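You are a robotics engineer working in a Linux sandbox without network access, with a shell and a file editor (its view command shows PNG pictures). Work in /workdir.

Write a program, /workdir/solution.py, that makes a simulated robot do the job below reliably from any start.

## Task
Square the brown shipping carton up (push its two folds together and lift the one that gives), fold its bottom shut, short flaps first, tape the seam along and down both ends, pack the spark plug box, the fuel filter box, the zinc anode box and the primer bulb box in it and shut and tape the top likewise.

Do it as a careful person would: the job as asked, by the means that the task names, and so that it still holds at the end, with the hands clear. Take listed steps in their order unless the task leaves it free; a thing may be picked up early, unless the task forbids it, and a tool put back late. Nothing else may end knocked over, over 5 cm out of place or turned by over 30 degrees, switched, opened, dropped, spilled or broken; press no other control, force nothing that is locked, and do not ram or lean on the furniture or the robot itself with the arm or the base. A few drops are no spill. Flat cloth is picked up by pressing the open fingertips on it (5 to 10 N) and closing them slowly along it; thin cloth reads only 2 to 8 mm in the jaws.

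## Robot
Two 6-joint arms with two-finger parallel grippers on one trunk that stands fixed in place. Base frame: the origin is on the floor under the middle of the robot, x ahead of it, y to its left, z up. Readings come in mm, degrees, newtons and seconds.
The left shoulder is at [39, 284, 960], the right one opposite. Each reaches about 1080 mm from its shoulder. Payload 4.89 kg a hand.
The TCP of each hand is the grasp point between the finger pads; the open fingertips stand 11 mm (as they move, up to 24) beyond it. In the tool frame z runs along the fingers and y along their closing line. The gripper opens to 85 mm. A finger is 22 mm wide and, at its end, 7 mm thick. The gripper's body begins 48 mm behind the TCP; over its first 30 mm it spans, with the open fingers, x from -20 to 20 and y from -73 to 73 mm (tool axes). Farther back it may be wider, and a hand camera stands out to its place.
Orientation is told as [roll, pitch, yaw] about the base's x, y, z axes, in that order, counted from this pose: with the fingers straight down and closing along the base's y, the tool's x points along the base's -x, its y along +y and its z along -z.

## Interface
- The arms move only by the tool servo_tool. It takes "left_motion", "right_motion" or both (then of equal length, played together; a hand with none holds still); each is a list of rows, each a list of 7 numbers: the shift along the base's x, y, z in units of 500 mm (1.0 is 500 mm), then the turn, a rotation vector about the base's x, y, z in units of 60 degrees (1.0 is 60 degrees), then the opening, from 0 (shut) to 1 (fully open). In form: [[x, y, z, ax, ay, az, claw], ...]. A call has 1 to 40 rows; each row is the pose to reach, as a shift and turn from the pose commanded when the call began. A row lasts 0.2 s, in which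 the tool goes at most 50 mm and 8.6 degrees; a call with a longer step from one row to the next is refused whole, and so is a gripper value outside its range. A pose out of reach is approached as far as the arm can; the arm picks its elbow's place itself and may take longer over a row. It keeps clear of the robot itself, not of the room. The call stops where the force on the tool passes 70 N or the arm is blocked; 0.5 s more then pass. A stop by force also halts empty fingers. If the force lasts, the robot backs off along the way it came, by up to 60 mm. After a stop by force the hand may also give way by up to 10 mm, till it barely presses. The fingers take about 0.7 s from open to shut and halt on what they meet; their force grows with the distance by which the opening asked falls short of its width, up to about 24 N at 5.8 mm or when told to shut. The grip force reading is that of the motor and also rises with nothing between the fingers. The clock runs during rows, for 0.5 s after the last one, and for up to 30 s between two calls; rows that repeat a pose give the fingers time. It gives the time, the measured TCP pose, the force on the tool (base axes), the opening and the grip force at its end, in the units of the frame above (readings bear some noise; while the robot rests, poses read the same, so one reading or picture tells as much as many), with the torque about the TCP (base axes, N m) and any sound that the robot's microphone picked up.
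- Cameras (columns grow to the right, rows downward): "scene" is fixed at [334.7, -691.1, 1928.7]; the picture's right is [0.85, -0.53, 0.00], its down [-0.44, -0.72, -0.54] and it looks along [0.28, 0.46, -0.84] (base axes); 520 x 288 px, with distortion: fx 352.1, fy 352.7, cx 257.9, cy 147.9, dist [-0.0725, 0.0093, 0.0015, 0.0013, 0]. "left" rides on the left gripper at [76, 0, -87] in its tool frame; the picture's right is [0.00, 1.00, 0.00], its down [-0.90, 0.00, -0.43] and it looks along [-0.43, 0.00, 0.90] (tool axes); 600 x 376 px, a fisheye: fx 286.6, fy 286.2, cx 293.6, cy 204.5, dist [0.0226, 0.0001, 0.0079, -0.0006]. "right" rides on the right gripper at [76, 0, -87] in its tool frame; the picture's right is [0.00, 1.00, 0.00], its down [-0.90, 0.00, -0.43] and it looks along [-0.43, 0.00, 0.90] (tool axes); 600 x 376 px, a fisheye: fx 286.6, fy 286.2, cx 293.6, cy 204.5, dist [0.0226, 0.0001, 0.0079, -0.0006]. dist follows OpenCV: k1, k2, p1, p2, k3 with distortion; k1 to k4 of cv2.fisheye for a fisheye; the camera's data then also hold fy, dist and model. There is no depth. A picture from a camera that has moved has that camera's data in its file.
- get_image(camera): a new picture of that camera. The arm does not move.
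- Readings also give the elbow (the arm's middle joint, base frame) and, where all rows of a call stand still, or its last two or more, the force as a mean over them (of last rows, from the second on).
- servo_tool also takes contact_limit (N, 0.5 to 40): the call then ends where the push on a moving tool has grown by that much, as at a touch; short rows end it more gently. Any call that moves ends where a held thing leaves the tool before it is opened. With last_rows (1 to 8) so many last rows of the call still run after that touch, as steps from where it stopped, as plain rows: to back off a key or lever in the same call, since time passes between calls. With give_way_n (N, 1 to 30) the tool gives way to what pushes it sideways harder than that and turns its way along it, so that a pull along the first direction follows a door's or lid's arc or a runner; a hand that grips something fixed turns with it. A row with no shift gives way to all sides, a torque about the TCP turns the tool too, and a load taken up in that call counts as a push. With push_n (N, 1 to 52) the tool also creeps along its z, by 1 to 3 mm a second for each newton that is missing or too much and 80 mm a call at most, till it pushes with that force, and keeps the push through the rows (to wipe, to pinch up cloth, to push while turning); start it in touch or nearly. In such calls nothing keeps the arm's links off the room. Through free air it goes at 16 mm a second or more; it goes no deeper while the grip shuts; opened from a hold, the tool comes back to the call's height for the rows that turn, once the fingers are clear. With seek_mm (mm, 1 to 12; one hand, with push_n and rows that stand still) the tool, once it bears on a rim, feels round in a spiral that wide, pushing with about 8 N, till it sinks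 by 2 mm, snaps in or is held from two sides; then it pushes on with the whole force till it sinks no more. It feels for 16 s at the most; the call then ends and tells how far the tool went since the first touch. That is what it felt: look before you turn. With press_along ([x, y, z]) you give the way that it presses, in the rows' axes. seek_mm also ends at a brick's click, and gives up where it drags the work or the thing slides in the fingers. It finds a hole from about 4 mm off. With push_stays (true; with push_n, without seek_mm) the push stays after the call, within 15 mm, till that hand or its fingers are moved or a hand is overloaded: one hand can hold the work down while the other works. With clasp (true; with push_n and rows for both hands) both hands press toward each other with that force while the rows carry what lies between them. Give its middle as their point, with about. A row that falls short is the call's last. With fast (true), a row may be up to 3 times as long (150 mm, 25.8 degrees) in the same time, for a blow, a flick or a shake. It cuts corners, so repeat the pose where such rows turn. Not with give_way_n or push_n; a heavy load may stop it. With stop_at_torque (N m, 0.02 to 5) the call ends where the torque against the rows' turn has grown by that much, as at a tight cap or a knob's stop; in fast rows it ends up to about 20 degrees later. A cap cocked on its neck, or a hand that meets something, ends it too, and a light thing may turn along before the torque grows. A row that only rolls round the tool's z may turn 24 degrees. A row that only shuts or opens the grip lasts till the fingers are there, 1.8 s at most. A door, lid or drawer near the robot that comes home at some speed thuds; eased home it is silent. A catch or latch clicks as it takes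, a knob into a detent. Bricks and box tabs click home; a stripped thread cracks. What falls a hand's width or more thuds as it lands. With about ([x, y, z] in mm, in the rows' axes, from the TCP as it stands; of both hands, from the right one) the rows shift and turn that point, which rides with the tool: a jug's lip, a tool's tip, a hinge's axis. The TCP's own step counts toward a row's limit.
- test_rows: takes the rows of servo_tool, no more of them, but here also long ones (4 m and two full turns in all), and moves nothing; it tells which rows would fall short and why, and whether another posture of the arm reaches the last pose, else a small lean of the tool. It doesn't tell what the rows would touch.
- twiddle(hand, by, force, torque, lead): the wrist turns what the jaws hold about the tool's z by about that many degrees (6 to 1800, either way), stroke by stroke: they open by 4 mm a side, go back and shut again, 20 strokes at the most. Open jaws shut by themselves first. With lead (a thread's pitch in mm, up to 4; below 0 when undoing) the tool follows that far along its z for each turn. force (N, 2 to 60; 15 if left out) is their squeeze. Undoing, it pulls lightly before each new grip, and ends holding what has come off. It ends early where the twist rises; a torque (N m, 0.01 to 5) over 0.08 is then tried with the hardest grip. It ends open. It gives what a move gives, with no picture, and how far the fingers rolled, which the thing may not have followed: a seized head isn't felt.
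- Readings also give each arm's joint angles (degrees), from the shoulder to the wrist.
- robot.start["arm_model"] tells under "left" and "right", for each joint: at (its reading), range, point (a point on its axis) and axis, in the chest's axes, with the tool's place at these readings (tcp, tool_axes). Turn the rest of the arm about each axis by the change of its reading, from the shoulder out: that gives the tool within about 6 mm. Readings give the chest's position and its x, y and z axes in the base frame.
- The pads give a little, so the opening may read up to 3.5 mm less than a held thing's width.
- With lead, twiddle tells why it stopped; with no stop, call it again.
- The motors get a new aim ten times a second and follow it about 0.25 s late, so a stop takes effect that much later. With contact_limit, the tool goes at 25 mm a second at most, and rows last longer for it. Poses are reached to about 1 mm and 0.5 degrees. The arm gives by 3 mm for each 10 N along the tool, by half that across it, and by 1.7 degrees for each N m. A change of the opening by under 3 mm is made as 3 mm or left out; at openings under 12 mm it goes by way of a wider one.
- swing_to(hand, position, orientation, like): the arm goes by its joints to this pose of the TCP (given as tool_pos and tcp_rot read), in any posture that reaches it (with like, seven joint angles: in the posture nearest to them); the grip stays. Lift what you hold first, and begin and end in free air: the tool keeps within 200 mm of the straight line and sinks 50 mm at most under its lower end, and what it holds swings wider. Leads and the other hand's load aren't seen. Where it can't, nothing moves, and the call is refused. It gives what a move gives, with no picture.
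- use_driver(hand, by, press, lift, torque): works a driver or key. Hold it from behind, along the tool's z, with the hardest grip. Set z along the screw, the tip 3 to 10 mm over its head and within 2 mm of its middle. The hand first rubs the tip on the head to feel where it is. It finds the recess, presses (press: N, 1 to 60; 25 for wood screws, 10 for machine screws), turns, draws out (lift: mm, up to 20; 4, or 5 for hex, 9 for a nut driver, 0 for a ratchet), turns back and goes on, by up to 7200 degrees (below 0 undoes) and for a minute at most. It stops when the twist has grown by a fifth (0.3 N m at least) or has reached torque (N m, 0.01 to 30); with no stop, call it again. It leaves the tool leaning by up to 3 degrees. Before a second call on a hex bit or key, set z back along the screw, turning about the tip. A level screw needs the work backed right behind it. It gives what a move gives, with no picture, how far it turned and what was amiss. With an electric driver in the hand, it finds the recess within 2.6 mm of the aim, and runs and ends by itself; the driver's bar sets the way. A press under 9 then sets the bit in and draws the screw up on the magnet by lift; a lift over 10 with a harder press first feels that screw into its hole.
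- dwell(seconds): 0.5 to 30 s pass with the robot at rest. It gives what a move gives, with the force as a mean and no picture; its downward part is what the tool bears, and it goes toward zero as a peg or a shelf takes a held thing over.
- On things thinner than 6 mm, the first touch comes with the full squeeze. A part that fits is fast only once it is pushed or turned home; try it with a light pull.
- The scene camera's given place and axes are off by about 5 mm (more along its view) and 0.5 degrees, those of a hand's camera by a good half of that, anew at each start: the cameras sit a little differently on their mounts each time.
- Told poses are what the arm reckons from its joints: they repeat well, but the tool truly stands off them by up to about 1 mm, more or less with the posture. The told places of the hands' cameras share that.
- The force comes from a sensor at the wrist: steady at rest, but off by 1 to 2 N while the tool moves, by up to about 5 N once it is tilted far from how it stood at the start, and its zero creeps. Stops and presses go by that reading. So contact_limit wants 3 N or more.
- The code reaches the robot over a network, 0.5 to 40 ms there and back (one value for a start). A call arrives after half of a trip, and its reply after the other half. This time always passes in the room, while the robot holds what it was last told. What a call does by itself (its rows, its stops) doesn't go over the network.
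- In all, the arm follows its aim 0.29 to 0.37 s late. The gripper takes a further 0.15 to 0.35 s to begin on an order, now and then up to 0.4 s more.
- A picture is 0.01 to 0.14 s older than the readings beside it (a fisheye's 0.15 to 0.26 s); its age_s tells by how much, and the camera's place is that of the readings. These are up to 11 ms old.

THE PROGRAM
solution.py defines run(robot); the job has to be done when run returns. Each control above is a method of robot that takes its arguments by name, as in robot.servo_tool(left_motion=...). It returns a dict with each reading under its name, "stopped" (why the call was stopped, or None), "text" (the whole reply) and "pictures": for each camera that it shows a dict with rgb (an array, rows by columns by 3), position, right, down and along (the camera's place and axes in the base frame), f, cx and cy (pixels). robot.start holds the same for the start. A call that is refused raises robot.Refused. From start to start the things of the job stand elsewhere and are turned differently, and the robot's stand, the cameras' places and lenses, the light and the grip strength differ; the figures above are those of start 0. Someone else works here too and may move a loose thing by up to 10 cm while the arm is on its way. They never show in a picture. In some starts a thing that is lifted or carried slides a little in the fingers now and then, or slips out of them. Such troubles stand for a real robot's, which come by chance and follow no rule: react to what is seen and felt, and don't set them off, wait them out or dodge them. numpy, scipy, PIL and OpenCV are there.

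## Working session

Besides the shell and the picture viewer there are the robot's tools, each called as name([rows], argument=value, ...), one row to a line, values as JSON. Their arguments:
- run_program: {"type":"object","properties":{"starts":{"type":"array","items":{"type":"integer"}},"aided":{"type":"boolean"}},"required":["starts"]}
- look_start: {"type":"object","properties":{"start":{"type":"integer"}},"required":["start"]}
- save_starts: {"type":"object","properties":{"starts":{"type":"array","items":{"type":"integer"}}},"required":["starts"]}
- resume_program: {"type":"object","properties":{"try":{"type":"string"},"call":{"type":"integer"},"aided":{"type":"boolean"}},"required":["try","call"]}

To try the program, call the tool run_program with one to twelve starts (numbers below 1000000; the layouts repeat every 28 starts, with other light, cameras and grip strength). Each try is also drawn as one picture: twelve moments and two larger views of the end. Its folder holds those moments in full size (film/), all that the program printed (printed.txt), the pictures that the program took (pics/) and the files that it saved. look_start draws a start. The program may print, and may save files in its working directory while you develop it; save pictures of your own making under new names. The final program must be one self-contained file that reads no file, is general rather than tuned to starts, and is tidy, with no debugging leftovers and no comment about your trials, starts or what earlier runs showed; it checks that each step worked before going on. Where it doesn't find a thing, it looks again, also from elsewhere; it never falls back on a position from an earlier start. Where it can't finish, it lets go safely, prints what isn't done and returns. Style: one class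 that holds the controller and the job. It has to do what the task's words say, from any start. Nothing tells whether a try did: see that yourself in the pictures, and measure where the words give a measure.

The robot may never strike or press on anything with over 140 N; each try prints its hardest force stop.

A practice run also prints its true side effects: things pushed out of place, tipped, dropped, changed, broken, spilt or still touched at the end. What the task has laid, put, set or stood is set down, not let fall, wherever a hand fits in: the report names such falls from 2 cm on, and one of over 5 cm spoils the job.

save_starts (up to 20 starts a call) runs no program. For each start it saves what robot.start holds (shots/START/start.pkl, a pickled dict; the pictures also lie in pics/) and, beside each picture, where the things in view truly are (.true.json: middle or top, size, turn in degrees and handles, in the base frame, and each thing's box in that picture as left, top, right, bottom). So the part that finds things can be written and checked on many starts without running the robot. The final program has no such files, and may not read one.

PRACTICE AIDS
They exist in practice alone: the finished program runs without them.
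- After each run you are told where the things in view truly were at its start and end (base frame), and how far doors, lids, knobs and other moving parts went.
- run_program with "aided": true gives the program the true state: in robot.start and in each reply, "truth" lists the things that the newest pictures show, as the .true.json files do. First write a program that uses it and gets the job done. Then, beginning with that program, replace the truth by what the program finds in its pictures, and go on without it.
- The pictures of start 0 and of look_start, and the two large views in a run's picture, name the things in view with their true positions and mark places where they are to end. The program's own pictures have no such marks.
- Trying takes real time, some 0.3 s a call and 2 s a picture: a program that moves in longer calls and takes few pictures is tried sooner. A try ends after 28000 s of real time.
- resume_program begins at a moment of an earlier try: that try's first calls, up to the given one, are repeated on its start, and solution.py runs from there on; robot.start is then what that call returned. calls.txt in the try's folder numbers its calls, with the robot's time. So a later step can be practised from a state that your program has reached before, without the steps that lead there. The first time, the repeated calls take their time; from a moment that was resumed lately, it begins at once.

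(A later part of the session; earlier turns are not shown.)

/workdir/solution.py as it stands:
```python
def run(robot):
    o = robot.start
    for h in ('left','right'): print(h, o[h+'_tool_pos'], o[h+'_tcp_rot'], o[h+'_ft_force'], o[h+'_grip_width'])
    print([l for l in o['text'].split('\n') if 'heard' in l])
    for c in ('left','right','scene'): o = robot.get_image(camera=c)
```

```bash
cd /workdir && cat src/a_head.py src/b_ctrl.py
```

```text
"""Squares up a flat carton, tapes its bottom, packs four boxes and tapes its top.

Millimetres, degrees and newtons, in the base frame. A pose is (point, axes, opening), a
place is (middle, axes). The carton's first axis runs along its seam toward the left hand.
"""
import itertools
import re

import cv2
import numpy as np
from scipy import ndimage
from scipy.spatial.transform import Rotation

HANDS = {"left": 1, "right": -1}
UP = np.array([0.0, 0.0, 1.0])
TABLE = 740.0
CLEAR = 1040.0                      # a hand at this height passes over everything
REACH = 890.0                       # of an upright hand, from the foot of its arm
WRIST, WRIST_ASIDE = 242.0, 133.0   # wrist behind the TCP, and beside the arm's plane
ARM, WRIST_LINK = 817.0, 100.0      # upper arm plus forearm, and from there to the wrist
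CAMERA = np.array([76.0, 0.0, -87.0])
FINGER_EDGES = [((9.5, 44, 9), (9.5, 48.5, 9), (0.7, 0, 0.7)),
                ((7.5, 42.5, 9), (-10.5, 42.5, 9), (0, -1, 0)),
                ((-12.5, 42.5, 6), (-12.5, 42.5, -14), (0, -1, 0))]

# The carton on its way: its outer size, and where the middle of that lies from the middle of
# its walls. The hinges of the walls are 220 by 150 apart, and the flaps are 75 long.
FLAT = (372.0, 251.0, 10.0)
LYING = (218.0, 251.0, 153.0), (0.0, 0.0, 0.0)
STANDING = (224.0, 154.0, 251.0), (0.0, 0.0, 0.0)
BOTTOM_UP = (224.0, 154.0, 178.0), (0.0, 0.0, -36.5)
ON_ITS_SIDE = (224.0, 178.0, 156.0), (0.0, 36.5, 0.0)
UPRIGHT = (224.0, 154.0, 178.0), (0.0, 0.0, 36.5)
SHUT = (224.0, 154.0, 105.0), (0.0, 0.0, 0.0)
FOLDED = {STANDING: BOTTOM_UP, UPRIGHT: SHUT}
HINGE, LID = 51.0, 52.5             # the long flaps' hinges and shut faces, over that middle
SQUARE, ASKEW = 91.0, 135.0         # the seam's headings for rolling over and for taping
BOXES = {"spark plug box": ("yellow", (92.0, 50.0, 28.0)),
         "fuel filter box": ("blue", (80.0, 42.0, 40.0)),
         "zinc anode box": ("green", (75.0, 48.0, 30.0)),
         "primer bulb box": ("red", (90.0, 45.0, 42.0))}

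# The tape gun lying on its side: x toward the roller, z up, origin in its middle.
GUN_HEIGHT = 29.0
ROLL = np.array([36.0, 9.0, 27.0])
ROLLER = np.array([141.0, -50.0, 0.0])
HANDLE, HANDLE_SIZE = np.array([-83.5, -18.0, 0.0]), (139.0, 22.0, 34.0)
GUN_GRIP = np.array([-55.0, -18.0, 0.0])
SLANTS = (-60, -30, 0, 20)          # of the gun, backward from upright, on its way over the carton
ROLLING_FORCE = 7.0
GUN_OUTLINE = np.array([(-153, -30, 0), (-153, -6, 0), (10, 62, 0), (62, 62, 0), (153, -5, 0),
                        (153, -62, 0)])
# The gun on its plate, overturned and on its edge: its roll and pitch, the height of its middle,
# a spot where its red meets the tape, and the arc of the roll's hub that shows.
GUN_RESTS = (((0, 0), GUN_HEIGHT, ROLL, range(0, 360, 10)),
             ((180, -4), 27.0, (36, 33, -27), range(35, 146, 4)),
             ((90, -6.4), 49.0, (-22, 0, 0), ()))

FLOOR_COLOUR = (1.023, 1.003, 0.973)
# Hue, its tolerance, and the chroma at which a colour begins to count and counts fully.
COLOURS = {"brown": (64, 10, 0.08, 0.32), "orange": (66, 10, 0.55, 0.8),
           "yellow": (83, 7, 0.15, 0.7), "red": (31, 12, 0.2, 0.8),
           "green": (170, 18, 0.08, 0.38), "blue": (240, 15, 0.12, 0.55)}


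def vec(*values):
    return np.array(values, float)


def unit(v):
    return v / np.linalg.norm(v, axis=-1, keepdims=True)


def cos(angle):
    return np.cos(np.radians(angle))


def sin(angle):
    return np.sin(np.radians(angle))


def turn(axis, angle):
    return Rotation.from_rotvec(np.multiply.outer(angle, axis), degrees=True).as_matrix()


def level(azimuth):
    return vec(cos(azimuth), sin(azimuth), 0)


def heading(v):
    return np.degrees(np.arctan2(v[1], v[0]))


def wrap(angle, period=360):
    return (angle + period / 2) % period - period / 2


def at_height(point, z):
    return vec(point[0], point[1], z)


def tool(z, x):
    """Tool axes with the fingers along z and the camera on the side of x."""
    z = unit(z)
    x = unit(x - z * (x @ z))
    return np.column_stack([x, np.cross(z, x), z])


def leaning(toward, angle):
    """Direction of the fingers of a hand that leans that way from upright."""
    return -UP * cos(angle) - toward * sin(angle)


def by_tip(tip, axes, opening):
    """The pose that puts the middle of the fingertips at tip."""
    beyond = 0.86 * np.sqrt(57 ** 2 - (42.5 * opening - 4.5) ** 2) - 25.5
    return tip - axes[:, 2] * beyond, axes, opening


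def shifted(pose, by):
    return (pose[0] + by, *pose[1:])


def on_flap(angle, radius, off):
    """How far inward and how high a spot is that lies off the outside of a bent flap."""
    return radius * sin(angle) - off * cos(angle), radius * cos(angle) + off * sin(angle)


def footprint(place, size, offset=(0, 0)):
    corners = vec((1, 1), (-1, 1), (-1, -1), (1, -1)) * size[:2] / 2 + offset[:2]
    return place[0][:2] + corners @ place[1][:2, :2].T


def hull(*polygons):
    return cv2.convexHull(np.vstack(polygons).astype(np.float32))[:, 0]


def overlap(one, other):
    return cv2.intersectConvexConvex(hull(one), hull(other))[0]


def angle_between(one, other):
    return np.degrees(Rotation.from_matrix(one @ other.T).magnitude())


def within(frame, place):
    """A place as seen from a pose or from another place."""
    return (place[0] - frame[0]) @ frame[1], frame[1].T @ place[1]


def outside(frame, place):
    """The inverse of within."""
    return frame[0] + frame[1] @ place[0], frame[1] @ place[1]


def between(one, other, share):
    """A place on the table that far on the way from one to the other."""
    angle = wrap(heading(other[1][:, 0]) - heading(one[1][:, 0]))
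    return one[0] + (other[0] - one[0]) * share, turn(UP, angle * share) @ one[1]


def project(view, points):
    """Pixels of points in a fisheye picture."""
    local = (points - view["position"]) @ np.array([view["right"], view["down"], view["along"]]).T
    radius = np.hypot(local[..., 0], local[..., 1]) + 1e-9
    angle = np.arctan2(radius, local[..., 2])
    bent = angle * np.polyval([*view["dist"][::-1], 1], angle ** 2)
    return (local[..., :2] * (bent / radius)[..., None] * (view["f"], view["fy"])
            + (view["cx"], view["cy"]))


def sample(view, image, points):
    """Values of an image at points in the room; nan where they are out of sight."""
    pixels = np.moveaxis(project(view, points)[..., ::-1], -1, 0)
    return ndimage.map_coordinates(image, pixels, order=1, cval=np.nan)


def plan_grid(xs, ys, z):
    return np.stack(np.broadcast_arrays(xs[:, None], ys[None, :], z), -1).astype(float)


def tint(view, colour):
    """How much each pixel is of this colour, from 0 to 1."""
    hue, tolerance, low, high = COLOURS[colour]
    off = np.abs(wrap(view["hue"] - hue))
    return (np.clip((view["chroma"] - low) / (high - low), 0, 1)
            * np.clip(2 - off / tolerance, 0, 1))


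def outline(size, eye, middle=(0, 0, 0)):
    """Points and outward normals on the outline of a cuboid seen from eye, in its own axes."""
    half, eye = np.array(size) / 2, eye - middle
    points, normals = [], []
    for k, a, b in itertools.product(range(3), (-1, 1), (-1, 1)):
        i, j = (k + 1) % 3, (k + 2) % 3
        if (a * eye[i] > half[i]) != (b * eye[j] > half[j]):
            edge = np.zeros((int(np.clip(size[k] / 8, 2, 20)), 3))
            edge[:, k] = np.linspace(-0.85, 0.85, len(edge)) * half[k]
            edge[:, i], edge[:, j] = a * half[i], b * half[j]
            normal = unit(np.cross(np.eye(3)[k], edge - eye))
            points.append(edge + middle)
            normals.append(normal * np.sign(a * normal[0, i] + b * normal[0, j]))
    return np.vstack(points), np.vstack(normals)


def circle(middle, radius, angles=range(0, 360, 10)):
    normals = np.array([level(a) for a in angles])
    return middle + radius * normals, normals


def align(view, model, place, span, finest=0.4, free=(0, 1, 5)):
    """Moves a place until the model's edges lie on those in the picture. The model gives
    (mask, points, normals) for an eye; free names shifts along the place's axes (0 to 2) and
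    turns about them (3 to 5). Returns the place and the share of the edges that were found."""
    middle, axes = place
    tries = np.zeros((5 ** len(free), 6))
    tries[:, free] = list(itertools.product((0, -0.5, 0.5, -1, 1), repeat=len(free)))
    while span > finest:
        edges = model((view["position"] - middle) @ axes)
        size = np.mean([np.linalg.norm(points, axis=1).mean() for _, points, _ in edges])
        middles = middle + tries[:, :3] * span @ axes.T
        turned = axes @ Rotation.from_rotvec(tries[:, 3:] * span / size).as_matrix()
        width = max(span, np.linalg.norm(view["position"] - middle) / 120)
        depths = vec(-1, -0.5, 0.5, 1)[:, None, None] * width
        steps = []
        for mask, points, normals in edges:
            probes = np.einsum("tij,dpj->tdpi", turned, points + depths * normals)
            seen = sample(view, mask, probes + middles[:, None, None])
            steps.append(seen[:, :2].mean(1) - seen[:, 2:].mean(1))
        steps = np.hstack(steps)
        best = np.nan_to_num(steps).sum(1).argmax()
        middle, axes = middles[best], turned[best]
        span *= 0.6
    visible = np.isfinite(steps[best])
    return (middle, axes), (steps[best] > 0.3).sum() / max(visible.sum(), len(visible) / 2)


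def align_any_way(view, model, middle, span, period):
    """As align, for a thing on the table whose turn isn't known."""
    rough = [align(view, model, (middle, turn(UP, a)), span, span / 4)
             for a in range(0, period, 20)]
    return align(view, model, max(rough, key=lambda fit: fit[1])[0], span / 3)


def cuboid(mask, size, middle=(0, 0, 0), skew=0):
    """The model of a cuboid; with a skew, its top lies back along its first axis."""
    def edges(eye):
        points, normals = outline(size, eye + (skew * eye[2], 0, 0), middle)
        return [(mask, points - points[:, 2:] * (skew, 0, 0), normals)]
    return edges


def mirrored(mask, lines, mirror):
    """The model of straight edges (from, to, outward normal) and of their mirror images."""
    points = np.vstack([np.linspace(start, end, 10) for start, end, _ in lines])
    normals = np.repeat([normal for _, _, normal in lines], 10, 0)
    return lambda eye: [(mask, points, normals), (mask, points * mirror, normals * mirror)]


def gun_model(view, side, arc):
    """The gun's handle and, on one of its sides, an arc of the hub."""
    red, orange = tint(view, "red"), tint(view, "orange")
    hub = [(mask, *circle(ROLL * (1, 1, side), radius, arc))
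           for mask, radius in ((red, 35.5), (1 - orange, 36.5)) if arc]
    return lambda eye: hub + [(red, *outline(HANDLE_SIZE, eye, HANDLE))]


def roller_model(view):
    """The tape's two edges on the gun's roller, from the spot where the gun is held."""
    orange, middle = tint(view, "orange"), ROLLER - GUN_GRIP

    def edges(eye):
        arc = middle + 12 * np.array([level(heading(eye - middle) + a) for a in range(-70, 71, 7)])
        return [(orange, arc + 24 * side, np.tile(side, (len(arc), 1))) for side in (UP, -UP)]
    return edges


class Packer:
    """Moves the two arms, reads the hands' cameras and does the job."""

    def __init__(self, robot):
        self.robot = robot
        self.now = dict(robot.start)
        self.aim = {hand: (*self.pose(hand), 1.0) for hand in HANDS}
        chest, arms = vec(*self.now["chest position"]), self.now["arm_model"]
        self.foot = {hand: chest + arms[hand]["point"][0] for hand in HANDS}
        self.held = {}                  # for each hand, the place of its load in the tool's axes
        self.heard = []                 # sounds of the tape
        self.views, self.white, self.camera_error = {}, {}, {}
        self.edge = None                # the x of the table's near edge
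        self.flat = self.flat_spot = None       # where the flat carton is, and where it is squared
        self.carton = self.shape = None         # the opened carton
        self.spots = None               # its work spots, by the heading of its seam
        self.bent = 0                   # how far its far flap has been bent so far
        self.bias = np.zeros(3)         # how far off its true place it appears
        self.boxes = {}                 # place and size of each box on the table
        self.packed = {}                # end of the carton and height of each box in it
        self.lifted = None              # the box that was lifted last
        self.gun = None
        self.gun_home = None            # set while the gun is away from its place
        self.unloaded = None            # force readings with the gun in free air, for the SLANTS
        self.path_error = None          # how far off the card is from where the roller expects it

    # Moving

    def note(self, reply):
        self.now.update(reply)
        self.heard += re.findall(r"\b(?:rip|snap)\b", reply["text"])
        return reply

    def pose(self, hand):
        turned = Rotation.from_euler("xyz", self.now[hand + "_tcp_rot"], degrees=True)
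        return vec(*self.now[hand + "_tool_pos"]), turned.as_matrix() * (-1, 1, -1)

    def force(self, hand):
        return vec(*self.now[hand + "_ft_force"])

    def width(self, hand):
        return self.now[hand + "_grip_width"]

    def distance(self, hand, point):
        return np.linalg.norm((point - self.foot[hand])[:2])

    def wrist(self, hand, pose):
        """The wrist's place from the foot of the arm, and the normal of the arm's plane."""
        wrist = pose[0] - WRIST * pose[1][:, 2] - self.foot[hand]
        aside = np.degrees(np.arcsin(min(WRIST_ASIDE / np.linalg.norm(wrist[:2]), 1)))
        return wrist, level(heading(wrist) + 90 + HANDS[hand] * aside)

    def wrist_roll(self, hand, pose):
        """The angle of the arm's last joint at a pose; it can't pass half a turn."""
        return heading(self.wrist(hand, pose)[1] @ pose[1][:, 1::-1])

    def out_of_reach(self, hand, pose):
        wrist, normal = self.wrist(hand, pose)
        span = wrist - WRIST_LINK * unit(np.cross(pose[1][:, 2], normal))
        return max(np.linalg.norm(np.cross(span, normal)) - ARM + 12, 0)

    def raised(self, hand, pose, height=CLEAR):
        """The pose at that height or more, drawn toward the arm's foot where it's out of reach."""
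        pose = shifted(pose, UP * max(height - pose[0][2], 0))
        outward = level(heading(self.wrist(hand, pose)[0]))
        return shifted(pose, -1.15 * self.out_of_reach(hand, pose) * outward)

    def line(self, hand, start, goal, step):
        """The straight way between two poses, turning to the side that the wrist allows, as a
        function of the share gone, and the number of rows that it needs."""
        swing = Rotation.from_matrix(goal[1] @ start[1].T).as_rotvec(degrees=True)

        def way(share):
            return (start[0] + (goal[0] - start[0]) * share,
                    turn(swing, share) @ start[1] @ turn(UP, spin * share), goal[2])

        spin, angle = 0, np.linalg.norm(swing)
        if angle > 20:
            shares = np.linspace(0, 1, 13)
            roll = np.unwrap([self.wrist_roll(hand, way(s)) for s in shares], period=360)[-1]
            spin = wrap(roll) - roll
            angle = 12 * max(angle_between(way(s)[1], way(s + 1 / 12)[1]) for s in shares[:-1])
        return way, int(np.ceil(max(np.linalg.norm(goal[0] - start[0]) / step, angle / 8, 0.5)))

    def move(self, step=48, rest=0, limit=None, **ways):
        """Takes the named hands to a pose each, or through lists of poses in step with each
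        other. With a limit it ends at a touch, and tells whether there was one."""
        ways = {hand: [self.aim[hand], *(way if isinstance(way, list) else [way])]
                for hand, way in ways.items()}
        rows = []
        for legs in zip(*(zip(way, way[1:]) for way in ways.values())):
            lines = {hand: self.line(hand, *leg, step) for hand, leg in zip(ways, legs)}
            count = max(needed for _, needed in lines.values())
            rows += [{hand: way(k / count) for hand, (way, _) in lines.items()}
                     for k in range(1, count + 1)]
        rows += rows[-1:] * rest
        for first in range(0, len(rows), 40):
            others = {hand: pose for hand, pose in self.aim.items() if hand not in ways}
            stop = self.send(rows[first:first + 40], limit)
            if not stop:
                continue
            if "as much as was asked" in stop:
                if others and any(self.missed(hand, pose) > 1 for hand, pose in others.items()):
                    self.move(**others)
                return True
            if "left the tool" not in stop or any(hand in stop for hand in self.held):
                raise RuntimeError(stop)
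            left = rows[first + int(re.search(r"row (\d+)", stop)[1]) - 1:]
            if others:
                self.move(**others)
            return self.move(step, 0, limit, **{hand: [row[hand] for row in left] for hand in ways})
        return False

    def missed(self, hand, pose):
        return np.linalg.norm(self.pose(hand)[0] - pose[0])

    def send(self, rows, limit):
        """Plays up to 40 rows of poses, and tells why they were stopped."""
        call = {"contact_limit": limit} if limit else {}
        for hand in rows[0]:
            start, axes, _ = self.aim[hand]
            call[hand + "_motion"] = [
                [*((point - start) / 500).tolist(),
                 *(Rotation.from_matrix(turned @ axes.T).as_rotvec(degrees=True) / 60).tolist(),
                 float(opening)] for point, turned, opening in (row[hand] for row in rows)]
        stop = self.note(self.robot.servo_tool(**call))["stopped"]
        self.aim.update(rows[-1])
        self.views = {}
        short = 0
        for hand, pose in self.aim.items():
            off = max(self.missed(hand, pose) - 0.7 * np.linalg.norm(self.force(hand)),
                      2 * angle_between(self.pose(hand)[1], pose[1])
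                      - 5 * np.linalg.norm(self.now[hand + "_moment"]))
            if stop or off > 3:
                self.aim[hand] = (*self.pose(hand), pose[2])
                short = max(short, off)
        if short > 20 and not stop:
            raise RuntimeError("a hand can't get there")
        return stop

    def nudge(self, hand, by, **options):
        return self.move(**{hand: shifted(self.aim[hand], by)}, **options)

    def grip(self, hand, opening):
        self.move(rest=2, **{hand: (*self.aim[hand][:2], opening)})

    def lower(self, depth, *hands, limit=3):
        """Lowers hands slowly until one of them touches something."""
        return self.move(step=2.5, limit=limit,
                         **{hand: shifted(self.aim[hand], -depth * UP) for hand in hands})

    def press(self, force, free):
        """Brings the downward push of hands to a force; free has their readings out of touch."""
        lowest = {hand: self.pose(hand)[0][2] - 20 for hand in free}
        for _ in range(16):
            lack = {hand: force - (self.force(hand) - zero)[2] for hand, zero in free.items()}
            if max(np.abs(list(lack.values()))) < 2.5:
                return
            if any(self.pose(hand)[0][2] < z for hand, z in lowest.items()):
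                break
            self.move(rest=1, **{hand: shifted(self.aim[hand], -0.4 * lack[hand] * UP)
                                 for hand in free})
        raise RuntimeError("there is nothing firm under the fingers")

    def travel(self, **goals):
        """Takes hands to their poses by way of a height at which nothing stands."""
        ways = {hand: [self.raised(hand, self.aim[hand]), self.raised(hand, goal), goal]
                for hand, goal in goals.items() if not self.is_at(hand, goal)}
        self.move(rest=1, **ways)

    def is_at(self, hand, pose):
        return (self.missed(hand, pose) < 10 and angle_between(self.pose(hand)[1], pose[1]) < 3
                and self.aim[hand][2] == pose[2])

    def holding(self, hand, place):
        """The pose that brings the hand's load to a place."""
        axes = place[1] @ self.held[hand][1].T
        return place[0] - axes @ self.held[hand][0], axes, 0

    def reaching(self, hand, point):
        """The axes of a hand that leans toward its arm as far as it must to get to a point."""
        slope = np.clip((self.distance(hand, point) - REACH + 20) / WRIST, 0.1, 0.62)
        home = heading(self.foot[hand] - point)
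        return tool(leaning(level(home), np.degrees(np.arcsin(slope))),
                    level(home - 90 * HANDS[hand]))

    @staticmethod
    def viewpoint(x, y):
        """The pose with the camera high above that spot, looking down and ahead."""
        axes = tool(leaning(level(180), 8), level(180))
        return vec(x, y, 1260) - axes @ CAMERA, axes, 1

    def parked(self, hand):
        return self.viewpoint(540, 400 * HANDS[hand])
```

```bash
cd /workdir && cat src/c_see.py; cat dev_tail.py
```

```text
    # Seeing

    def look(self, hand):
        """A picture from the hand's camera; a new one if anything has moved since the last."""
        if hand not in self.views:
            view = dict(self.note(self.robot.get_image(camera=hand))["pictures"][hand])
            view["position"] = vec(*view["position"])
            self.views[hand] = self.develop(hand, view)
        return self.views[hand]

    def develop(self, hand, view):
        """Adds the hue and chroma of the pixels, the floor serving as a grey card, and corrects
        the camera's place by where the open fingers appear."""
        raw = view["rgb"].astype(np.float32)
        if hand not in self.white:
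            floor = view["position"] * (0, 1, 0) + plan_grid(np.r_[300:520:8], np.r_[-300:300:8], 0)
            grey = vec(*[np.nanmedian(sample(view, raw[..., c], floor)) for c in range(3)])
            self.white[hand] = grey / FLOOR_COLOUR
        rgb = raw / self.white[hand]
        rgb = cv2.GaussianBlur(np.where(raw > 250, rgb.max(2, keepdims=True), rgb), (0, 0), 0.6)
        rgb /= np.percentile(rgb.mean(2), 85)
        red, green, blue = np.moveaxis(np.log(rgb + 0.04), 2, 0)
        warm, yellow = red - green, (red + green) / 2 - blue
        view["light"] = rgb.max(2)
        view["hue"] = np.degrees(np.arctan2(yellow, warm))
        view["chroma"] = np.hypot(warm, yellow) * np.clip(view["light"] / 0.09 - 1, 0, 1)
        point, axes = self.pose(hand)
        if hand not in self.camera_error:
            dark = np.clip((0.6 - view["light"]) / 0.3, 0, 1)
            fingers, _ = align(view, mirrored(dark, FINGER_EDGES, (1, -1, 1)), (point, axes), 4,
                               0.1, free=(0, 1, 2))
            self.camera_error[hand] = (fingers[0] - point) @ axes
        view["position"] = view["position"] - axes @ self.camera_error[hand]
        return view

    @staticmethod
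    def find_table_edge(view):
        xs = np.arange(480.0, 800.0, 2)
        light = sample(view, view["light"], plan_grid(xs, np.arange(-700, 400, 5), TABLE))
        rise = np.nanmean(np.clip(light[6:] - light[:-6], -0.3, 0.3), 1)
        return xs[3 + np.nanargmax(rise)]

    def patches(self, view, mask, z, size, count=1, skip_gun=True):
        """The spots over the table around which there is most of a mask."""
        spots = plan_grid(np.arange(self.edge - 20, self.edge + 500, 4), np.arange(-880, 540, 4), z)
        cover = np.nan_to_num(sample(view, mask, spots))
        if skip_gun:
            local = (spots - self.gun[0]) @ self.gun[1]
            cover[(np.abs(local[..., 0]) < 175) & (np.abs(local[..., 1]) < 80)] = 0
        cover = ndimage.gaussian_filter(cover, size / 12)
        for _ in range(count):
            best = np.unravel_index(cover.argmax(), cover.shape)
            if cover[best] > 0.08:
                yield spots[best]
            cover[np.linalg.norm(spots - spots[best], axis=2) < 1.5 * size] = 0

    def find_gun(self, view, rests=GUN_RESTS[:1]):
        """Looks for red beside the tape's orange, and fits the gun there in each of the rests."""
        red = tint(view, "red")
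        ringed = red * ndimage.maximum_filter(tint(view, "orange"), 25)
        handle = HANDLE + np.linspace(-60, 60, 12)[:, None] * vec(1, 0, 0)
        spots = list(self.patches(view, ringed, TABLE + GUN_HEIGHT + ROLL[2], 60, 3, False))
        for (angles, height, meeting, arc), spot in itertools.product(rests, spots):
            tilt = Rotation.from_euler("xy", angles, degrees=True).as_matrix()
            places = [(at_height(spot - axes @ meeting, TABLE + height), axes)
                      for axes in turn(UP, np.arange(0, 360, 5)) @ tilt]
            place = max(places, key=lambda p: np.nansum(sample(view, red, p[0] + handle @ p[1].T)))
            place, found = align(view, gun_model(view, tilt[2, 2], arc), place, 10,
                                 free=(0, 1, 5) if arc else (0, 2, 4))
            if found > 0.72:
                return place
        return None

    def find_flat_carton(self, view):
        """Its first axis points to the fold that is nearer to the slots in the upper layer."""
        brown = tint(view, "brown")
        for spot in self.patches(view, brown, TABLE + FLAT[2] / 2, 260):
            (middle, axes), found = align_any_way(view, cuboid(brown, FLAT), spot, 40, 180)
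            if found > 0.65:
                depth = []
                for side in (1, -1):
                    strip = plan_grid(side * np.arange(15, 56), np.r_[-115:-65:5, 70:120:5], 5)
                    light = np.nanmedian(sample(view, view["light"], middle + strip @ axes.T), 1)
                    depth.append(1 - light.min() / np.median(light))
                return middle, axes @ turn(UP, 0 if depth[0] > depth[1] else 180)
        return None

    def find_carton(self, view):
        """The opened carton, in the shape that it should have by now."""
        brown = tint(view, "brown")
        middle, axes = self.carton
        skews = (0.24, 0.12, 0.36) if self.shape == LYING else (0,)
        for spot in itertools.chain([middle], self.patches(view, brown, middle[2], 220)):
            for angle in (0, -25, 25):
                place, found = max((align(view, cuboid(brown, *self.shape, skew),
                                          (spot, turn(UP, angle) @ axes), 30) for skew in skews),
                                   key=lambda fit: fit[1])
                if found > 0.7:
                    return place[0] - self.bias, place[1]
        return None

    def is_taped(self, view, side):
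        """Whether a strip unlike the card runs along that half of the seam and down its end."""
        middle, axes = self.find_carton(view) or self.carton
        path = [(u, LID) for u in range(0, 101, 10)] + [(112, LID - z) for z in (15, 25, 35)]
        on_tape, on_card = (-10, -5, 5, 10), (-55, -45, 45, 55)
        spots = vec(*[[(side * u, v, z) for v in on_tape + on_card] for u, z in path])
        seen = np.stack([sample(view, image, middle + self.bias + spots @ axes.T)
                         for image in (view["chroma"], np.log(view["light"] + 0.04))], -1)
        contrast = np.linalg.norm(np.median(seen[:, :4], 1) - np.median(seen[:, 4:], 1), axis=1)
        return not np.any(contrast < 0.1)

    def end_holding(self, view, name):
        """The end of the open carton, 1 or -1, in which a box shows; 0 if there is none."""
        spots = plan_grid(np.arange(-100, 101, 4), np.arange(-64, 65, 4), 0)
        seen = sample(view, tint(view, BOXES[name][0]), self.carton[0] + spots @ self.carton[1].T)
        found = spots[seen > 0.5]
        return np.sign(found[:, 0].mean()) if len(found) > 30 else 0

    @staticmethod
    def whole_box(view, colour, spot):
        """The colour's mask with the labels of the box at that spot filled in, and its middle."""
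        mask = tint(view, colour)
        ring = project(view, circle(spot, 100)[0]).astype(np.int32)
        near = cv2.fillPoly(np.zeros(mask.shape, np.uint8), [ring], 1)
        parts, _ = ndimage.label((mask > 0.4) & (near > 0), np.ones((3, 3)))
        areas = np.bincount(parts.ravel(), minlength=2)
        areas[0] = 0
        pixels = np.argwhere(areas[parts] > areas.max() / 12)[:, ::-1].astype(np.int32)
        if len(pixels) < 10:
            return mask, spot
        filled = cv2.fillConvexPoly(np.zeros_like(near), cv2.convexHull(pixels), 1)
        mask = np.maximum(mask, cv2.erode(filled, np.ones((3, 3), np.uint8)))
        spots = spot + plan_grid(np.arange(-100, 100, 3), np.arange(-100, 100, 3), 0)
        inside = sample(view, filled.astype(float), spots) > 0.5
        return mask, spots[inside].mean(0) if inside.any() else spot

    def find_box(self, view, name):
        """Place and size of a box, whichever face it lies on; its first axis is the longer."""
        colour, (long, wide, high) = BOXES[name]
        fits = []
        for spot in self.patches(view, tint(view, colour), TABLE + high / 2, 70, 3):
            mask, spot = self.whole_box(view, colour, spot)
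            for size, odds in (((long, wide, high), 0.15), ((long, high, wide), 0),
                               ((wide, high, long), 0)):
                place, found = align_any_way(view, cuboid(mask, size),
                                             at_height(spot, TABLE + size[2] / 2), 8, 180)
                fits.append((found + odds, place, size))
                if found + odds > 1:
                    return place, size
        found, place, size = max(fits, key=lambda fit: fit[0], default=(0, None, None))
        return (place, size) if found > 0.75 else None

    def search(self, hand, name, finder, near):
        """Looks at a spot and around it from one viewpoint after another, until the finder
        makes out the thing."""
        for offset in ((-170, 0), (-70, 130), (-70, -130), (-270, 0), (0, 0)):
            way = near[:2] + offset - self.foot[hand][:2]
            pose = self.viewpoint(*self.foot[hand][:2] + unit(way) * min(np.linalg.norm(way), 700))
            self.travel(**{hand: pose})
            found = finder(self.look(hand))
            if found is not None:
                return found
        raise RuntimeError(f"the {name} is not to be seen")


# ---- dev only
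import pickle, base64, traceback, time as _time
np.set_printoptions(precision=1, suppress=True, linewidth=200)
class Counting:
    def __init__(s, robot, n): s.r = robot; s.n = n; s.start = robot.start; s.Refused = robot.Refused
    def __getattr__(s, name):
        f = getattr(s.r, name)
        def call(**kw):
            o = f(**kw); s.n += 1
            return o
        return call
class Dev(Packer):
    def __init__(s, robot):
        s.truth = {}; s.logf = open('log.txt', 'w')
        Packer.__init__(s, robot); s.see_truth(robot.start)
    def see_truth(s, o):
        t = o.get('truth')
        if t:
            for x in (t['things'] if isinstance(t, dict) else t): s.truth[x['name']] = x
    def log(s, *a): print(*a, file=s.logf, flush=True)
    def ang(s):
        g = lambda n: f"{s.truth['brown shipping carton '+n]['now']:.0f}" if 'brown shipping carton '+n in s.truth else '-'
        c = s.truth.get('brown shipping carton', {})
        return ','.join('%.0f' % v for v in c.get('centre', [])) + f" {c.get('yaw')} {c.get('tilt')} W" + g('left wall') + ' B' + ','.join(g(a+' bottom flap') for a in ('left','right','front','back')) + ' T' + ','.join(g(a+' top flap') for a in ('left','right','front','back'))
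    def note(s, o):
        Packer.note(s, o); s.see_truth(o)
        fr = [f.name + ':%d' % f.lineno for f in traceback.extract_stack() if f.filename.endswith('solution.py') and f.name not in ('note','send','move','run','<lambda>','nudge','work','attempt','<module>')]
        f = lambda v, k=0: ','.join(f'{a:.{k}f}' for a in v)
        extra = ' '.join(l for l in o['text'].split('\n') if l.startswith('heard'))
        if o.get('pictures') and 'look' in fr[-1]: s.log(s.robot.n, 'PIC', list(o['pictures']), '>'.join(fr[-3:-1]))
        else: s.log(s.robot.n, 't%.0f' % o['time'], '>'.join(fr[-2:]), *[f"{h[0].upper()} {f(o[h+'_tool_pos'])} F {f(o[h+'_ft_force'],1)} g{o[h+'_grip_width']:.0f}" for h in HANDS], '|', s.ang() if s.truth else '', extra, ('STOP ' + o['stopped'][:70]) if o.get('stopped') else '')
        return o
    def develop(s, hand, view):
        pickle.dump((dict(view), s.pose(hand), s.held, s.carton, s.shape, s.gun, s.edge, s.white, s.camera_error, dict(s.truth)), open('v%03d.pkl' % s.robot.n, 'wb'))
        return Packer.develop(s, hand, view)
    def find_carton(s, view):
        r = Packer.find_carton(s, view); s.log('   carton', None if r is None else (r[0], round(heading(r[1][:, 0]), 1)), 'expected', s.carton[0], s.ang()); return r
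    def find_flat_carton(s, view):
        r = Packer.find_flat_carton(s, view); s.log('   flat', None if r is None else (r[0], round(heading(r[1][:, 0]), 1)), s.ang()); return r
    def find_box(s, view, name):
        r = Packer.find_box(s, view, name); t = s.truth.get(name, {}); s.log('   ', name, None if r is None else (r[0][0], round(heading(r[0][1][:, 0]), 1), r[1]), t.get('centre'), t.get('yaw')); return r
    def check_gun(s):
        r = Packer.check_gun(s); a = angle_between(s.held['right'][1], within(s.gun_grasp(s.gun, 0), s.gun)[1]); p = outside(s.pose('right'), s.held['right']); t = s.truth.get('red tape gun', {})
        s.log('   gun', r, 'angle %.1f' % a, 'middle', p[0], 'tilt %.1f' % np.degrees(np.arccos(p[1][2, 2])), t.get('centre'), t.get('tilt')); return r
    def attempt(s, name, step):
        def logged():
            try: step()
            except Exception as e: s.log('!! call', s.robot.n, name, repr(e)[:200]); raise
        return Packer.attempt(name, logged)
    def roll(s, *spots):
        r = Packer.roll(s, *spots); p = within(s.carton, outside(outside(s.pose('right'), s.held['right']), (ROLLER, np.eye(3))))[0] - (0, 0, LID)
        zero = [np.interp(spots[-1][3], SLANTS, part) for part in np.transpose(s.unloaded)]
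        s.log('   roll', vec(*spots[-1]), 'at', p, 'pe', s.path_error, 'F', (s.force('right') - zero) @ s.carton[1]); return r
    def is_taped(s, view, side):
        r = Packer.is_taped(s, view, side); s.log('   taped', side, r); return r
    def dump(s, k):
        d = {a: b for a, b in s.__dict__.items() if a not in ('robot', 'logf', 'views')}
        d['now'] = {a: b for a, b in s.now.items() if a not in ('pictures', 'truth')}
        pickle.dump((k, s.robot.n, d), open('state%02d.pkl' % k, 'wb'))
        s.log('== step', k, 'call', s.robot.n, 't', s.now['time'])
    def steps(s):
        def wrapped(k, name, step):
            def go():
                if k not in s.dumped: s.dump(k); s.dumped.add(k)
                s.log('--', name); step()
            return name, go
        s.dumped = set(); all_ = Packer.steps(s)
        return [wrapped(k, *st) for k, st in enumerate(all_)][s.first:LAST]
def run(robot):
    k, n, d = pickle.loads(base64.b64decode(STATE)) if STATE else (0, 0, {})
    r = Counting(robot, n); r.start = {**d.get('now', {}), **robot.start}
    s = Dev(r); now = s.now; s.__dict__.update(d); s.now = now; s.first = k
    try:
        if hasattr(s, 'work') and not PLAIN: s.work()
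        else:
            for name, step in s.steps(): step()
        s.dump(LAST or 99)
    except Exception as e:
        s.log(traceback.format_exc()); print('FAILED', repr(e), 'call', r.n)
    print('calls', r.n, 't', s.now['time'], s.ang())
```

```bash
cd /workdir && sed -n 1,380p src/d_job.py
```

```text
    # Making room

    def survey(self):
        self.travel(left=self.viewpoint(610, 130), right=self.viewpoint(610, -420))
        self.edge = self.find_table_edge(self.look("left"))
        self.gun = self.search("right", "tape gun", self.find_gun, vec(780, -420))
        self.flat = self.search("right", "flat carton", self.find_flat_carton, vec(780, -420))
        self.choose_spots()

    def choose_spots(self):
        """Where to square, pack and tape the carton: on the table, beside the tape gun and
        within reach of the hands."""
        beside_gun = (self.gun[0] + GUN_OUTLINE @ self.gun[1].T)[:, 1].max()
        self.flat_spot = (vec(max(735, self.edge + 115), max(beside_gun + 271, -200),
                              TABLE + FLAT[2] / 2), turn(UP, 90))
        x, y = np.clip(self.edge + 84, 725, 805), max(beside_gun + 225, -150)
        reached = self.foot["left"][1] + 38 - np.sqrt(895 ** 2 - (x - self.foot["left"][0]) ** 2)
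        self.spots = {SQUARE: vec(x, max(y, reached), TABLE), ASKEW: vec(x, max(y, -115), TABLE)}

    def in_the_way(self, patch):
        """Whether a patch of the table is needed for the carton and the hands that work it."""
        zones = [footprint((spot, turn(UP, azimuth)), vec(407, 337 if azimuth == SQUARE else 200))
                 for azimuth, spot in self.spots.items()]
        if self.carton is None:
            zones += [footprint(between(self.flat, self.flat_spot, share), vec(*FLAT) + 30)
                      for share in np.linspace(0, 1, 6)]
            zones += [footprint(self.flat_spot, vec(370, 190), vec(185, 35)),
                      footprint(self.flat_spot, vec(280, 280), vec(140, 0))]
        return any(overlap(patch, zone) > 0 for zone in zones)

    def other_boxes(self, name):
        return [footprint(place, vec(*size)) for other, (place, size) in self.boxes.items()
                if other != name]

    def free_spot(self, name):
        """The nearest place on the bare table where a box is out of the way and easy to take."""
        (middle, _), size = self.boxes[name]
        spots = plan_grid(np.arange(self.edge + 55, 930, 15), np.arange(60, 455, 15), middle[2])
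        places = [(spot, turn(UP, angle)) for spot in spots.reshape(-1, 3) for angle in (0, 90)
                  if self.distance("left", spot) < REACH - 20]
        for gap in (40, 25):
            for place in sorted(places, key=lambda p: np.linalg.norm(p[0] - middle)):
                room = footprint(place, vec(*size) + 2 * gap)
                if not (self.in_the_way(footprint(place, vec(*size) + 20))
                        or any(overlap(room, other) for other in self.other_boxes(name))):
                    return place
        raise RuntimeError(f"there is no room for the {name}")

    def find_boxes(self):
        for name in BOXES:
            if name not in self.packed:
                self.boxes[name] = self.search("left", name, lambda v, n=name: self.find_box(v, n),
                                               vec(780, 130))

    def clear_table(self):
        """Moves the boxes that are in the carton's way, or that couldn't be taken later."""
        for _ in range(14):
            self.find_boxes()
            misplaced = [name for name, (place, size) in self.boxes.items()
                         if self.in_the_way(footprint(place, vec(*size))) or not self.grasp(name)]
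            if not misplaced:
                return
            name = min(misplaced, key=lambda n: self.distance("left", self.boxes[n][0][0])
                       + (0 if self.grasp(n) else 500))
            if self.pick_box(name):
                self.put_box(name, self.free_spot(name))
        raise RuntimeError("the boxes stay in the way")

    def drag(self, start, goal, contacts, force):
        """Presses shut fingers on a thing, at spots given in its own axes, and slides it."""
        ways = {}
        for hand, contact in contacts.items():
            tips = [outside(between(start, goal, share), (contact, np.eye(3)))[0]
                    for share in np.linspace(0, 1, 7)]
            axes = self.reaching(hand, max(tips, key=lambda tip, h=hand: self.distance(h, tip)))
            ways[hand] = [by_tip(tip + 7 * np.hypot(*axes[:2, 2]) * UP, axes, 0) for tip in tips]
        self.travel(**{hand: shifted(way[0], 60 * UP) for hand, way in ways.items()})
        free = {hand: self.force(hand) for hand in ways}
        if self.move(limit=4, **{hand: shifted(way[0], 4 * UP) for hand, way in ways.items()}):
            raise RuntimeError("something is under the fingers")
        self.press(force, free)
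        self.move(step=10, **{hand: [shifted(pose, self.aim[hand][0] - way[0][0]) for pose in way]
                              for hand, way in ways.items()})
        self.move(**{hand: shifted(self.aim[hand], 60 * UP) for hand in ways})

    # Boxes

    def grasp(self, name):
        """A pose that takes a box across its width with room for the fingers, if there is one."""
        (middle, axes), size = self.boxes[name]
        poses = []
        for ahead, side in itertools.product((12, 0), (1, -1)):
            tip = at_height(middle + side * ahead * axes[:, 0], TABLE + max(7, size[2] - 26))
            pose = by_tip(tip, tool(-UP, side * axes[:, 0]), size[1] / 85)
            fingers = footprint(pose, vec(28, size[1] + 44))
            if (self.distance("left", tip) < REACH + 15 and abs(self.wrist_roll("left", pose)) < 165
                    and not any(overlap(fingers, other) for other in self.other_boxes(name))):
                poses.append((*pose[:2], (size[1] + 16) / 85))
        return poses[0] if poses else None

    def pick_box(self, name):
        """Lifts a box. Where it can't be taken, draws it toward free room and returns False."""
        for _ in range(4):
            place, size = self.boxes[name]
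            pose = self.grasp(name)
            if not pose:
                way = self.free_spot(name)[0] - place[0]
                goal = place[0] + unit(way) * min(np.linalg.norm(way), 160), place[1]
                self.drag(place, goal, {"left": size[2] / 2 * UP}, 5)
                return False
            over = (at_height(pose[0], TABLE + 140), *pose[1:])
            if self.missed("left", over) < 15 and angle_between(over[1], self.aim["left"][1]) < 15:
                break
            self.travel(left=over)
            seen = self.find_box(self.look("left"), name)
            if seen is None:
                return False
            self.boxes[name] = seen
        else:
            return False
        self.move(left=(at_height(pose[0], TABLE + size[2] + 45), *pose[1:]))
        if self.move(left=pose, step=4, limit=4):
            self.nudge("left", 4 * UP)
            if self.aim["left"][0][2] - 20 > TABLE + size[2] - 8:
                self.nudge("left", 60 * UP)
                return False
        self.grip("left", 0)
        if abs(self.width("left") - size[1] + 1) > 5:
            self.grip("left", pose[2])
            self.nudge("left", 60 * UP)
            return False
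        middle = within(self.pose("left"), place)[0] * (1, 0, 1)
        self.held["left"], self.lifted = (middle, np.diag([1, -1, -1])), name
        self.nudge("left", 62 * UP, step=20)
        return True

    def put_box(self, name, place):
        ways = [self.holding("left", (place[0], turn(UP, angle) @ place[1])) for angle in (0, 180)]
        pose = min(ways, key=lambda way: abs(self.wrist_roll("left", way)))
        self.move(left=[shifted(pose, 62 * UP), shifted(pose, 20 * UP)], step=30)
        self.set_down("left", 30, (self.boxes[name][1][1] + 16) / 85)
        self.nudge("left", 60 * UP)

    def set_down(self, hand, depth, opening):
        if not self.lower(depth, hand):
            raise RuntimeError("there is nothing to set the load on")
        del self.held[hand]
        self.grip(hand, opening)

    def pack(self, name):
        """Puts a box into the carton, unless it has slipped out of the hand and fallen in."""
        self.locate_carton()
        side = self.end_holding(self.look("right"), name) if self.lifted == name else 0
        if not side:
            side = (1, -1, -1, 1)[len(self.packed)]
            self.travel(right=self.parked("right"))
            for _ in range(6):
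                if self.pick_box(name):
                    break
                self.find_boxes()
            else:
                raise RuntimeError(f"the {name} can't be taken")
            self.stack_box(name, side)
        self.packed[name] = side, self.boxes.pop(name)[1][2]

    def stack_box(self, name, side):
        """Sets the box in one end of the carton, the hand's camera toward the middle."""
        size = self.boxes[name][1]
        below = 7 + sum(high for at, high in self.packed.values() if at == side)
        place = outside(self.carton, (vec(50 * side, 0, below + size[2] / 2 - LID),
                                      turn(UP, 90 + 90 * side)))
        pose = self.holding("left", place)
        above = at_height(pose[0], 885), *pose[1:]
        entry = at_height(above[0] + self.carton[1][:, 0] * 45 * (side < 0), 970), *pose[1:]
        self.move(left=[self.raised("left", self.aim["left"], 970), entry], rest=1)
        if self.move(left=[above, shifted(pose, 12 * UP)], limit=4):
            if below + size[2] + self.missed("left", pose) > 2 * LID - 7:
                raise RuntimeError(f"the {name} meets something on its way in")
            self.nudge("left", 4 * UP)
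        opening = (size[1] + 9) / 85
        self.set_down("left", below + 17, opening)
        self.move(left=[(*above[:2], opening), (*entry[:2], opening)], step=30)
        self.move(left=shifted(self.aim["left"], vec(-60, 80, CLEAR - 970)))

    # Squaring and carrying the carton

    def lay_ready(self):
        """Slides the flat carton to its spot."""
        for _ in range(8):
            self.travel(left=self.parked("left"))
            self.flat = self.search("right", "flat carton", self.find_flat_carton, self.flat[0])
            angle = angle_between(self.flat[1], self.flat_spot[1])
            if np.linalg.norm(self.flat[0] - self.flat_spot[0]) < 15 and angle < 5:
                return
            goal = between(self.flat, self.flat_spot, min(1, 50 / max(angle, 1)))

            def awkward(contact, places=(self.flat, goal)):
                arms = [axes @ contact for _, axes in places]
                farthest = max(self.distance(hand, place[0] + side * arm)
                               for hand, side in HANDS.items() for place, arm in zip(places, arms))
                apart = min(*(arm[1] for arm in arms), 110)
                return 3 * max(farthest - REACH - 90, 0) - apart - np.hypot(*contact[:2])

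            rim = [vec(u, v, 0) for u in range(-160, 161, 40) for v in range(-100, 101, 25)]
            contact = min(rim, key=awkward)
            self.drag(self.flat, goal, {hand: side * contact + 7 * UP
                                        for hand, side in HANDS.items()}, 8)
            self.flat = goal
        raise RuntimeError("the flat carton doesn't slide to its spot")

    def square_up(self):
        """Pushes the two folds together and lifts the right one. Then presses the carton well
        past square, as its creases keep only a part of any bend."""
        self.lay_ready()
        table = dict.fromkeys(HANDS, 0.0)

        def finger(hand, u, z, lean, inset, opening):
            axes = tool(leaning(vec(HANDS[hand], 0, 0), lean), vec(0, 1, 0))
            tip = vec(u, 0, z + table[hand] - FLAT[2] / 2) + inset * axes[:, 1]
            return by_tip(*outside(self.flat, (tip, axes)), opening)

        def left(u, z=0, lean=12):
            """The shut fingers' inner edge is at u, and their lowest one z over the table."""
            return finger("left", u, z + 14 * sin(lean), lean, 7, 0)

        def right(u, z, lean=25):
            """The outer finger's inner edge is at u and z; the other one hovers over the card."""
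            return finger("right", u, z, lean, 12, 0.28)

        def pressed(angle):
            return right(-40 - 150 * cos(angle), 150 * sin(angle), 8)

        self.travel(left=left(200, 60), right=right(-200, 60))
        self.move(left=left(200, 22), right=right(-200, 25))
        for hand, pose in (("left", left(200)), ("right", right(-200, 3))):
            touched = self.lower(27, hand)
            table[hand] = self.pose(hand)[0][2] - pose[0][2]
            if not touched or abs(table[hand]) > 3:
                raise RuntimeError("the table beside the folds is not free")
        self.move(left=left(200), right=right(-200, 9.5))
        self.move(left=left(181), right=right(-181, 9.5), step=3, rest=1)
        if (self.force("left") - self.force("right")) @ self.flat[1][:, 0] < 5:
            raise RuntimeError("the folds are not between the fingers")
        self.move(right=right(-180, 34.5), step=4, rest=1)
        self.move(left=left(177), right=right(-176, 34.5), step=1, rest=3)
        angles = (20, 30, 45, 60, 75, 85)
        self.move(left=[left(183, 1, min(1.15 * angle, 50)) for angle in angles],
                  right=[right(-35 - 145 * cos(a), 3.5 + 145 * sin(a)) for a in angles], step=8)
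        self.move(right=[pressed(87), pressed(90)], rest=1)
        self.nudge("left", self.flat[1] @ (110, 0, 110))
        self.move(right=[pressed(angle) for angle in range(92, 135, 3)], rest=2)
        self.move(right=[pressed(angle) for angle in range(128, 79, -4)])
        self.nudge("right", self.flat[1] @ (-15, 0, 40), step=8)
        self.shape, self.carton = LYING, outside(self.flat, (vec(50, 0, 73.5), np.eye(3)))
        try:
            self.locate_carton()
        except RuntimeError:
            self.carton = None
            raise

    def locate_carton(self):
        self.travel(left=self.parked("left"),
                    right=self.viewpoint(*self.carton[0][:2] + (-170, 0)))
        self.carton = self.search("right", "carton", self.find_carton, self.carton[0])

    @staticmethod
    def clasp(key):
        """Both hands' poses at the end walls, for the carton's middle and heading, the lean of
        the hands toward the robot and their gap from the walls."""
        middle, (azimuth, lean, gap) = key[:3], key[3:]
        along, ahead = level(azimuth), leaning(level(azimuth + 90), lean)
        poses = {}
        for hand, side in HANDS.items():
            axes = tool(ahead * sin(50) - side * along * cos(50), side * along)
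            poses[hand] = middle + side * (112.5 + gap) * along + axes @ (11, 0, -19), axes, 0.65
        return poses

    def sweep(self, *keys, **options):
        steps = []
        for one, other in zip(keys, keys[1:]):
            count = max(int(np.ceil(np.max(np.abs(other - one) / (20, 20, 20, 5, 6, 6)))), 1)
            steps += [self.clasp(key) for key in np.linspace(one, other, count + 1)[1:]]
        return self.move(**{hand: [step[hand] for step in steps] for hand in HANDS}, **options)

    def carry(self, azimuth, shape):
        """Takes the carton between both hands to the work spot; where it is to get another
        shape, rolls it over forward by a quarter turn on the way."""
        def key(place, its_shape, lean):
            return vec(*place[0] + 0.7 * place[1] @ its_shape[1], heading(place[1][:, 0]), lean, -4)

        def off(at):
            return at + vec(*100 * level(at[3] + 90) + 140 * UP, 0, 0, gap)

        self.locate_carton()
        rolls = shape != self.shape
        middle = self.spots[azimuth] + (shape[0][2] / 2 - shape[1][2]) * UP
        gap = 48 if self.shape == LYING else 30
        start = key(self.carton, self.shape, 55 if rolls else 27)
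        goal = key((middle, turn(UP, azimuth)), shape, -35 if rolls else 27)
        up, apart = np.eye(6)[2], gap * np.eye(6)[5]
        self.travel(**self.clasp(off(start)))
        if self.move(limit=6, **self.clasp(start + apart)):
            raise RuntimeError("the hands don't get down beside the carton")
        free = self.force("left") - self.force("right")
        self.sweep(start + apart, start, rest=2)
        if (self.force("left") - self.force("right") - free) @ level(start[3]) < 12:
            raise RuntimeError("the carton is not between the hands")
        height = 900 if rolls else start[2] + 12
        self.sweep(start, start + (height - start[2]) * up, goal + (height - goal[2]) * up,
                   goal + 10 * up)
        self.shape, self.carton = shape, (middle, turn(UP, azimuth))
        self.lower(22, *HANDS)
        goal[2] += self.pose("left")[0][2] - self.clasp(goal)["left"][0][2]
        self.sweep(goal, goal + apart, off(goal))
        self.locate_carton()
        if rolls and np.linalg.norm(self.carton[0] - middle) < 12:
            self.bias += self.carton[0] - middle
            self.carton = middle, self.carton[1]

    # Folding

    def at_carton(self, axes, opening, u, v, z):
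        """The pose with the fingertips at a spot, all in the carton's axes, z over the hinges."""
        return by_tip(*outside(self.carton, (vec(u, v, z + HINGE), axes)), opening)

    def left_fingers(self, *spot, opening=0.5):
        along = vec(1, 0, 0)
        return self.at_carton(tool(leaning(along, 35), along), opening, *spot)

    def right_fingers(self, *spot):
        return self.at_carton(tool(-UP, vec(0, 1, 0)), 1, *spot)

    def on_far_flap(self, angle):
        inward, z = on_flap(angle, 48, 3.5)
        return self.right_fingers(-20, inward - 86, z)

    def on_near_flap(self, angle):
        inward, z = on_flap(angle, np.interp(angle, (30, 80), (61, 48)), 3.5)
        return self.left_fingers(60, 50.4 - inward, z + 6.3, opening=0.58)

    def fold_short_flaps(self):
        """Pushes both in at once, and leaves the open right hand lying across their ends."""
        left, right = self.left_fingers, self.right_fingers
        self.travel(left=left(135, 0, 110), right=right(-82.5, 0, 110))
        if self.move(left=left(135, 0, 45), right=right(-82.5, 0, 45), limit=5):
            raise RuntimeError("the fingers don't get down beside the short flaps")
        angles = range(-5, 95, 6)
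        self.move(left=[left(110 - d, 0, z - 3.5)
                        for d, z in (on_flap(a, 44, 10.5) for a in angles)],
                  right=[right(d - 67.5, 0, z - 3.5)
                         for d, z in (on_flap(min(a, 88), 46, 3.5) for a in angles)])
        self.move(right=right(0, 0, 3), step=8)
        self.move(right=right(0, 0, -8), step=4, rest=1)

    def fold_far_flap(self):
        """Bends it over the short flaps with pinched fingers, as a push would shift the carton,
        and hands it over to the right hand. Let go, it keeps about half of its bend."""
        along, across, _ = np.eye(3)

        def pinch(angle, opening=0, back=0, sink=0):
            flap = -leaning(across, angle)
            axes = tool(-flap * cos(48) - along * sin(48), along)
            point = vec(90, -75, HINGE - sink) + 58 * flap - axes @ (0, 0, back)
            return (*outside(self.carton, (point - 1.7 * np.cross(flap, along), axes)), opening)

        start = self.bent / 2
        self.move(left=[self.left_fingers(90, 0, 110), pinch(start, 0.5, 75)])
        self.move(left=pinch(start, 0.5), step=20)
        self.grip("left", 0)
        if not 1.5 < self.width("left") < 7:
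            raise RuntimeError("the long flap is not between the fingers")
        self.shape, self.bent = FOLDED.get(self.shape, self.shape), 60
        self.move(left=[pinch(max(a, start), sink=3) for a in (0, 0, 4, 8, 12, *range(15, 46, 5))])
        self.move(right=self.right_fingers(0, 5, 75))
        self.move(left=[pinch(a, sink=2) for a in (50, 55, 60)])
        self.move(right=shifted(self.on_far_flap(60), 45 * UP))
        self.move(right=[self.on_far_flap(60), self.on_far_flap(67)], step=15)
        self.grip("left", 0.3)
        self.move(left=pinch(60, 0.3, 70), step=24, rest=2)
```

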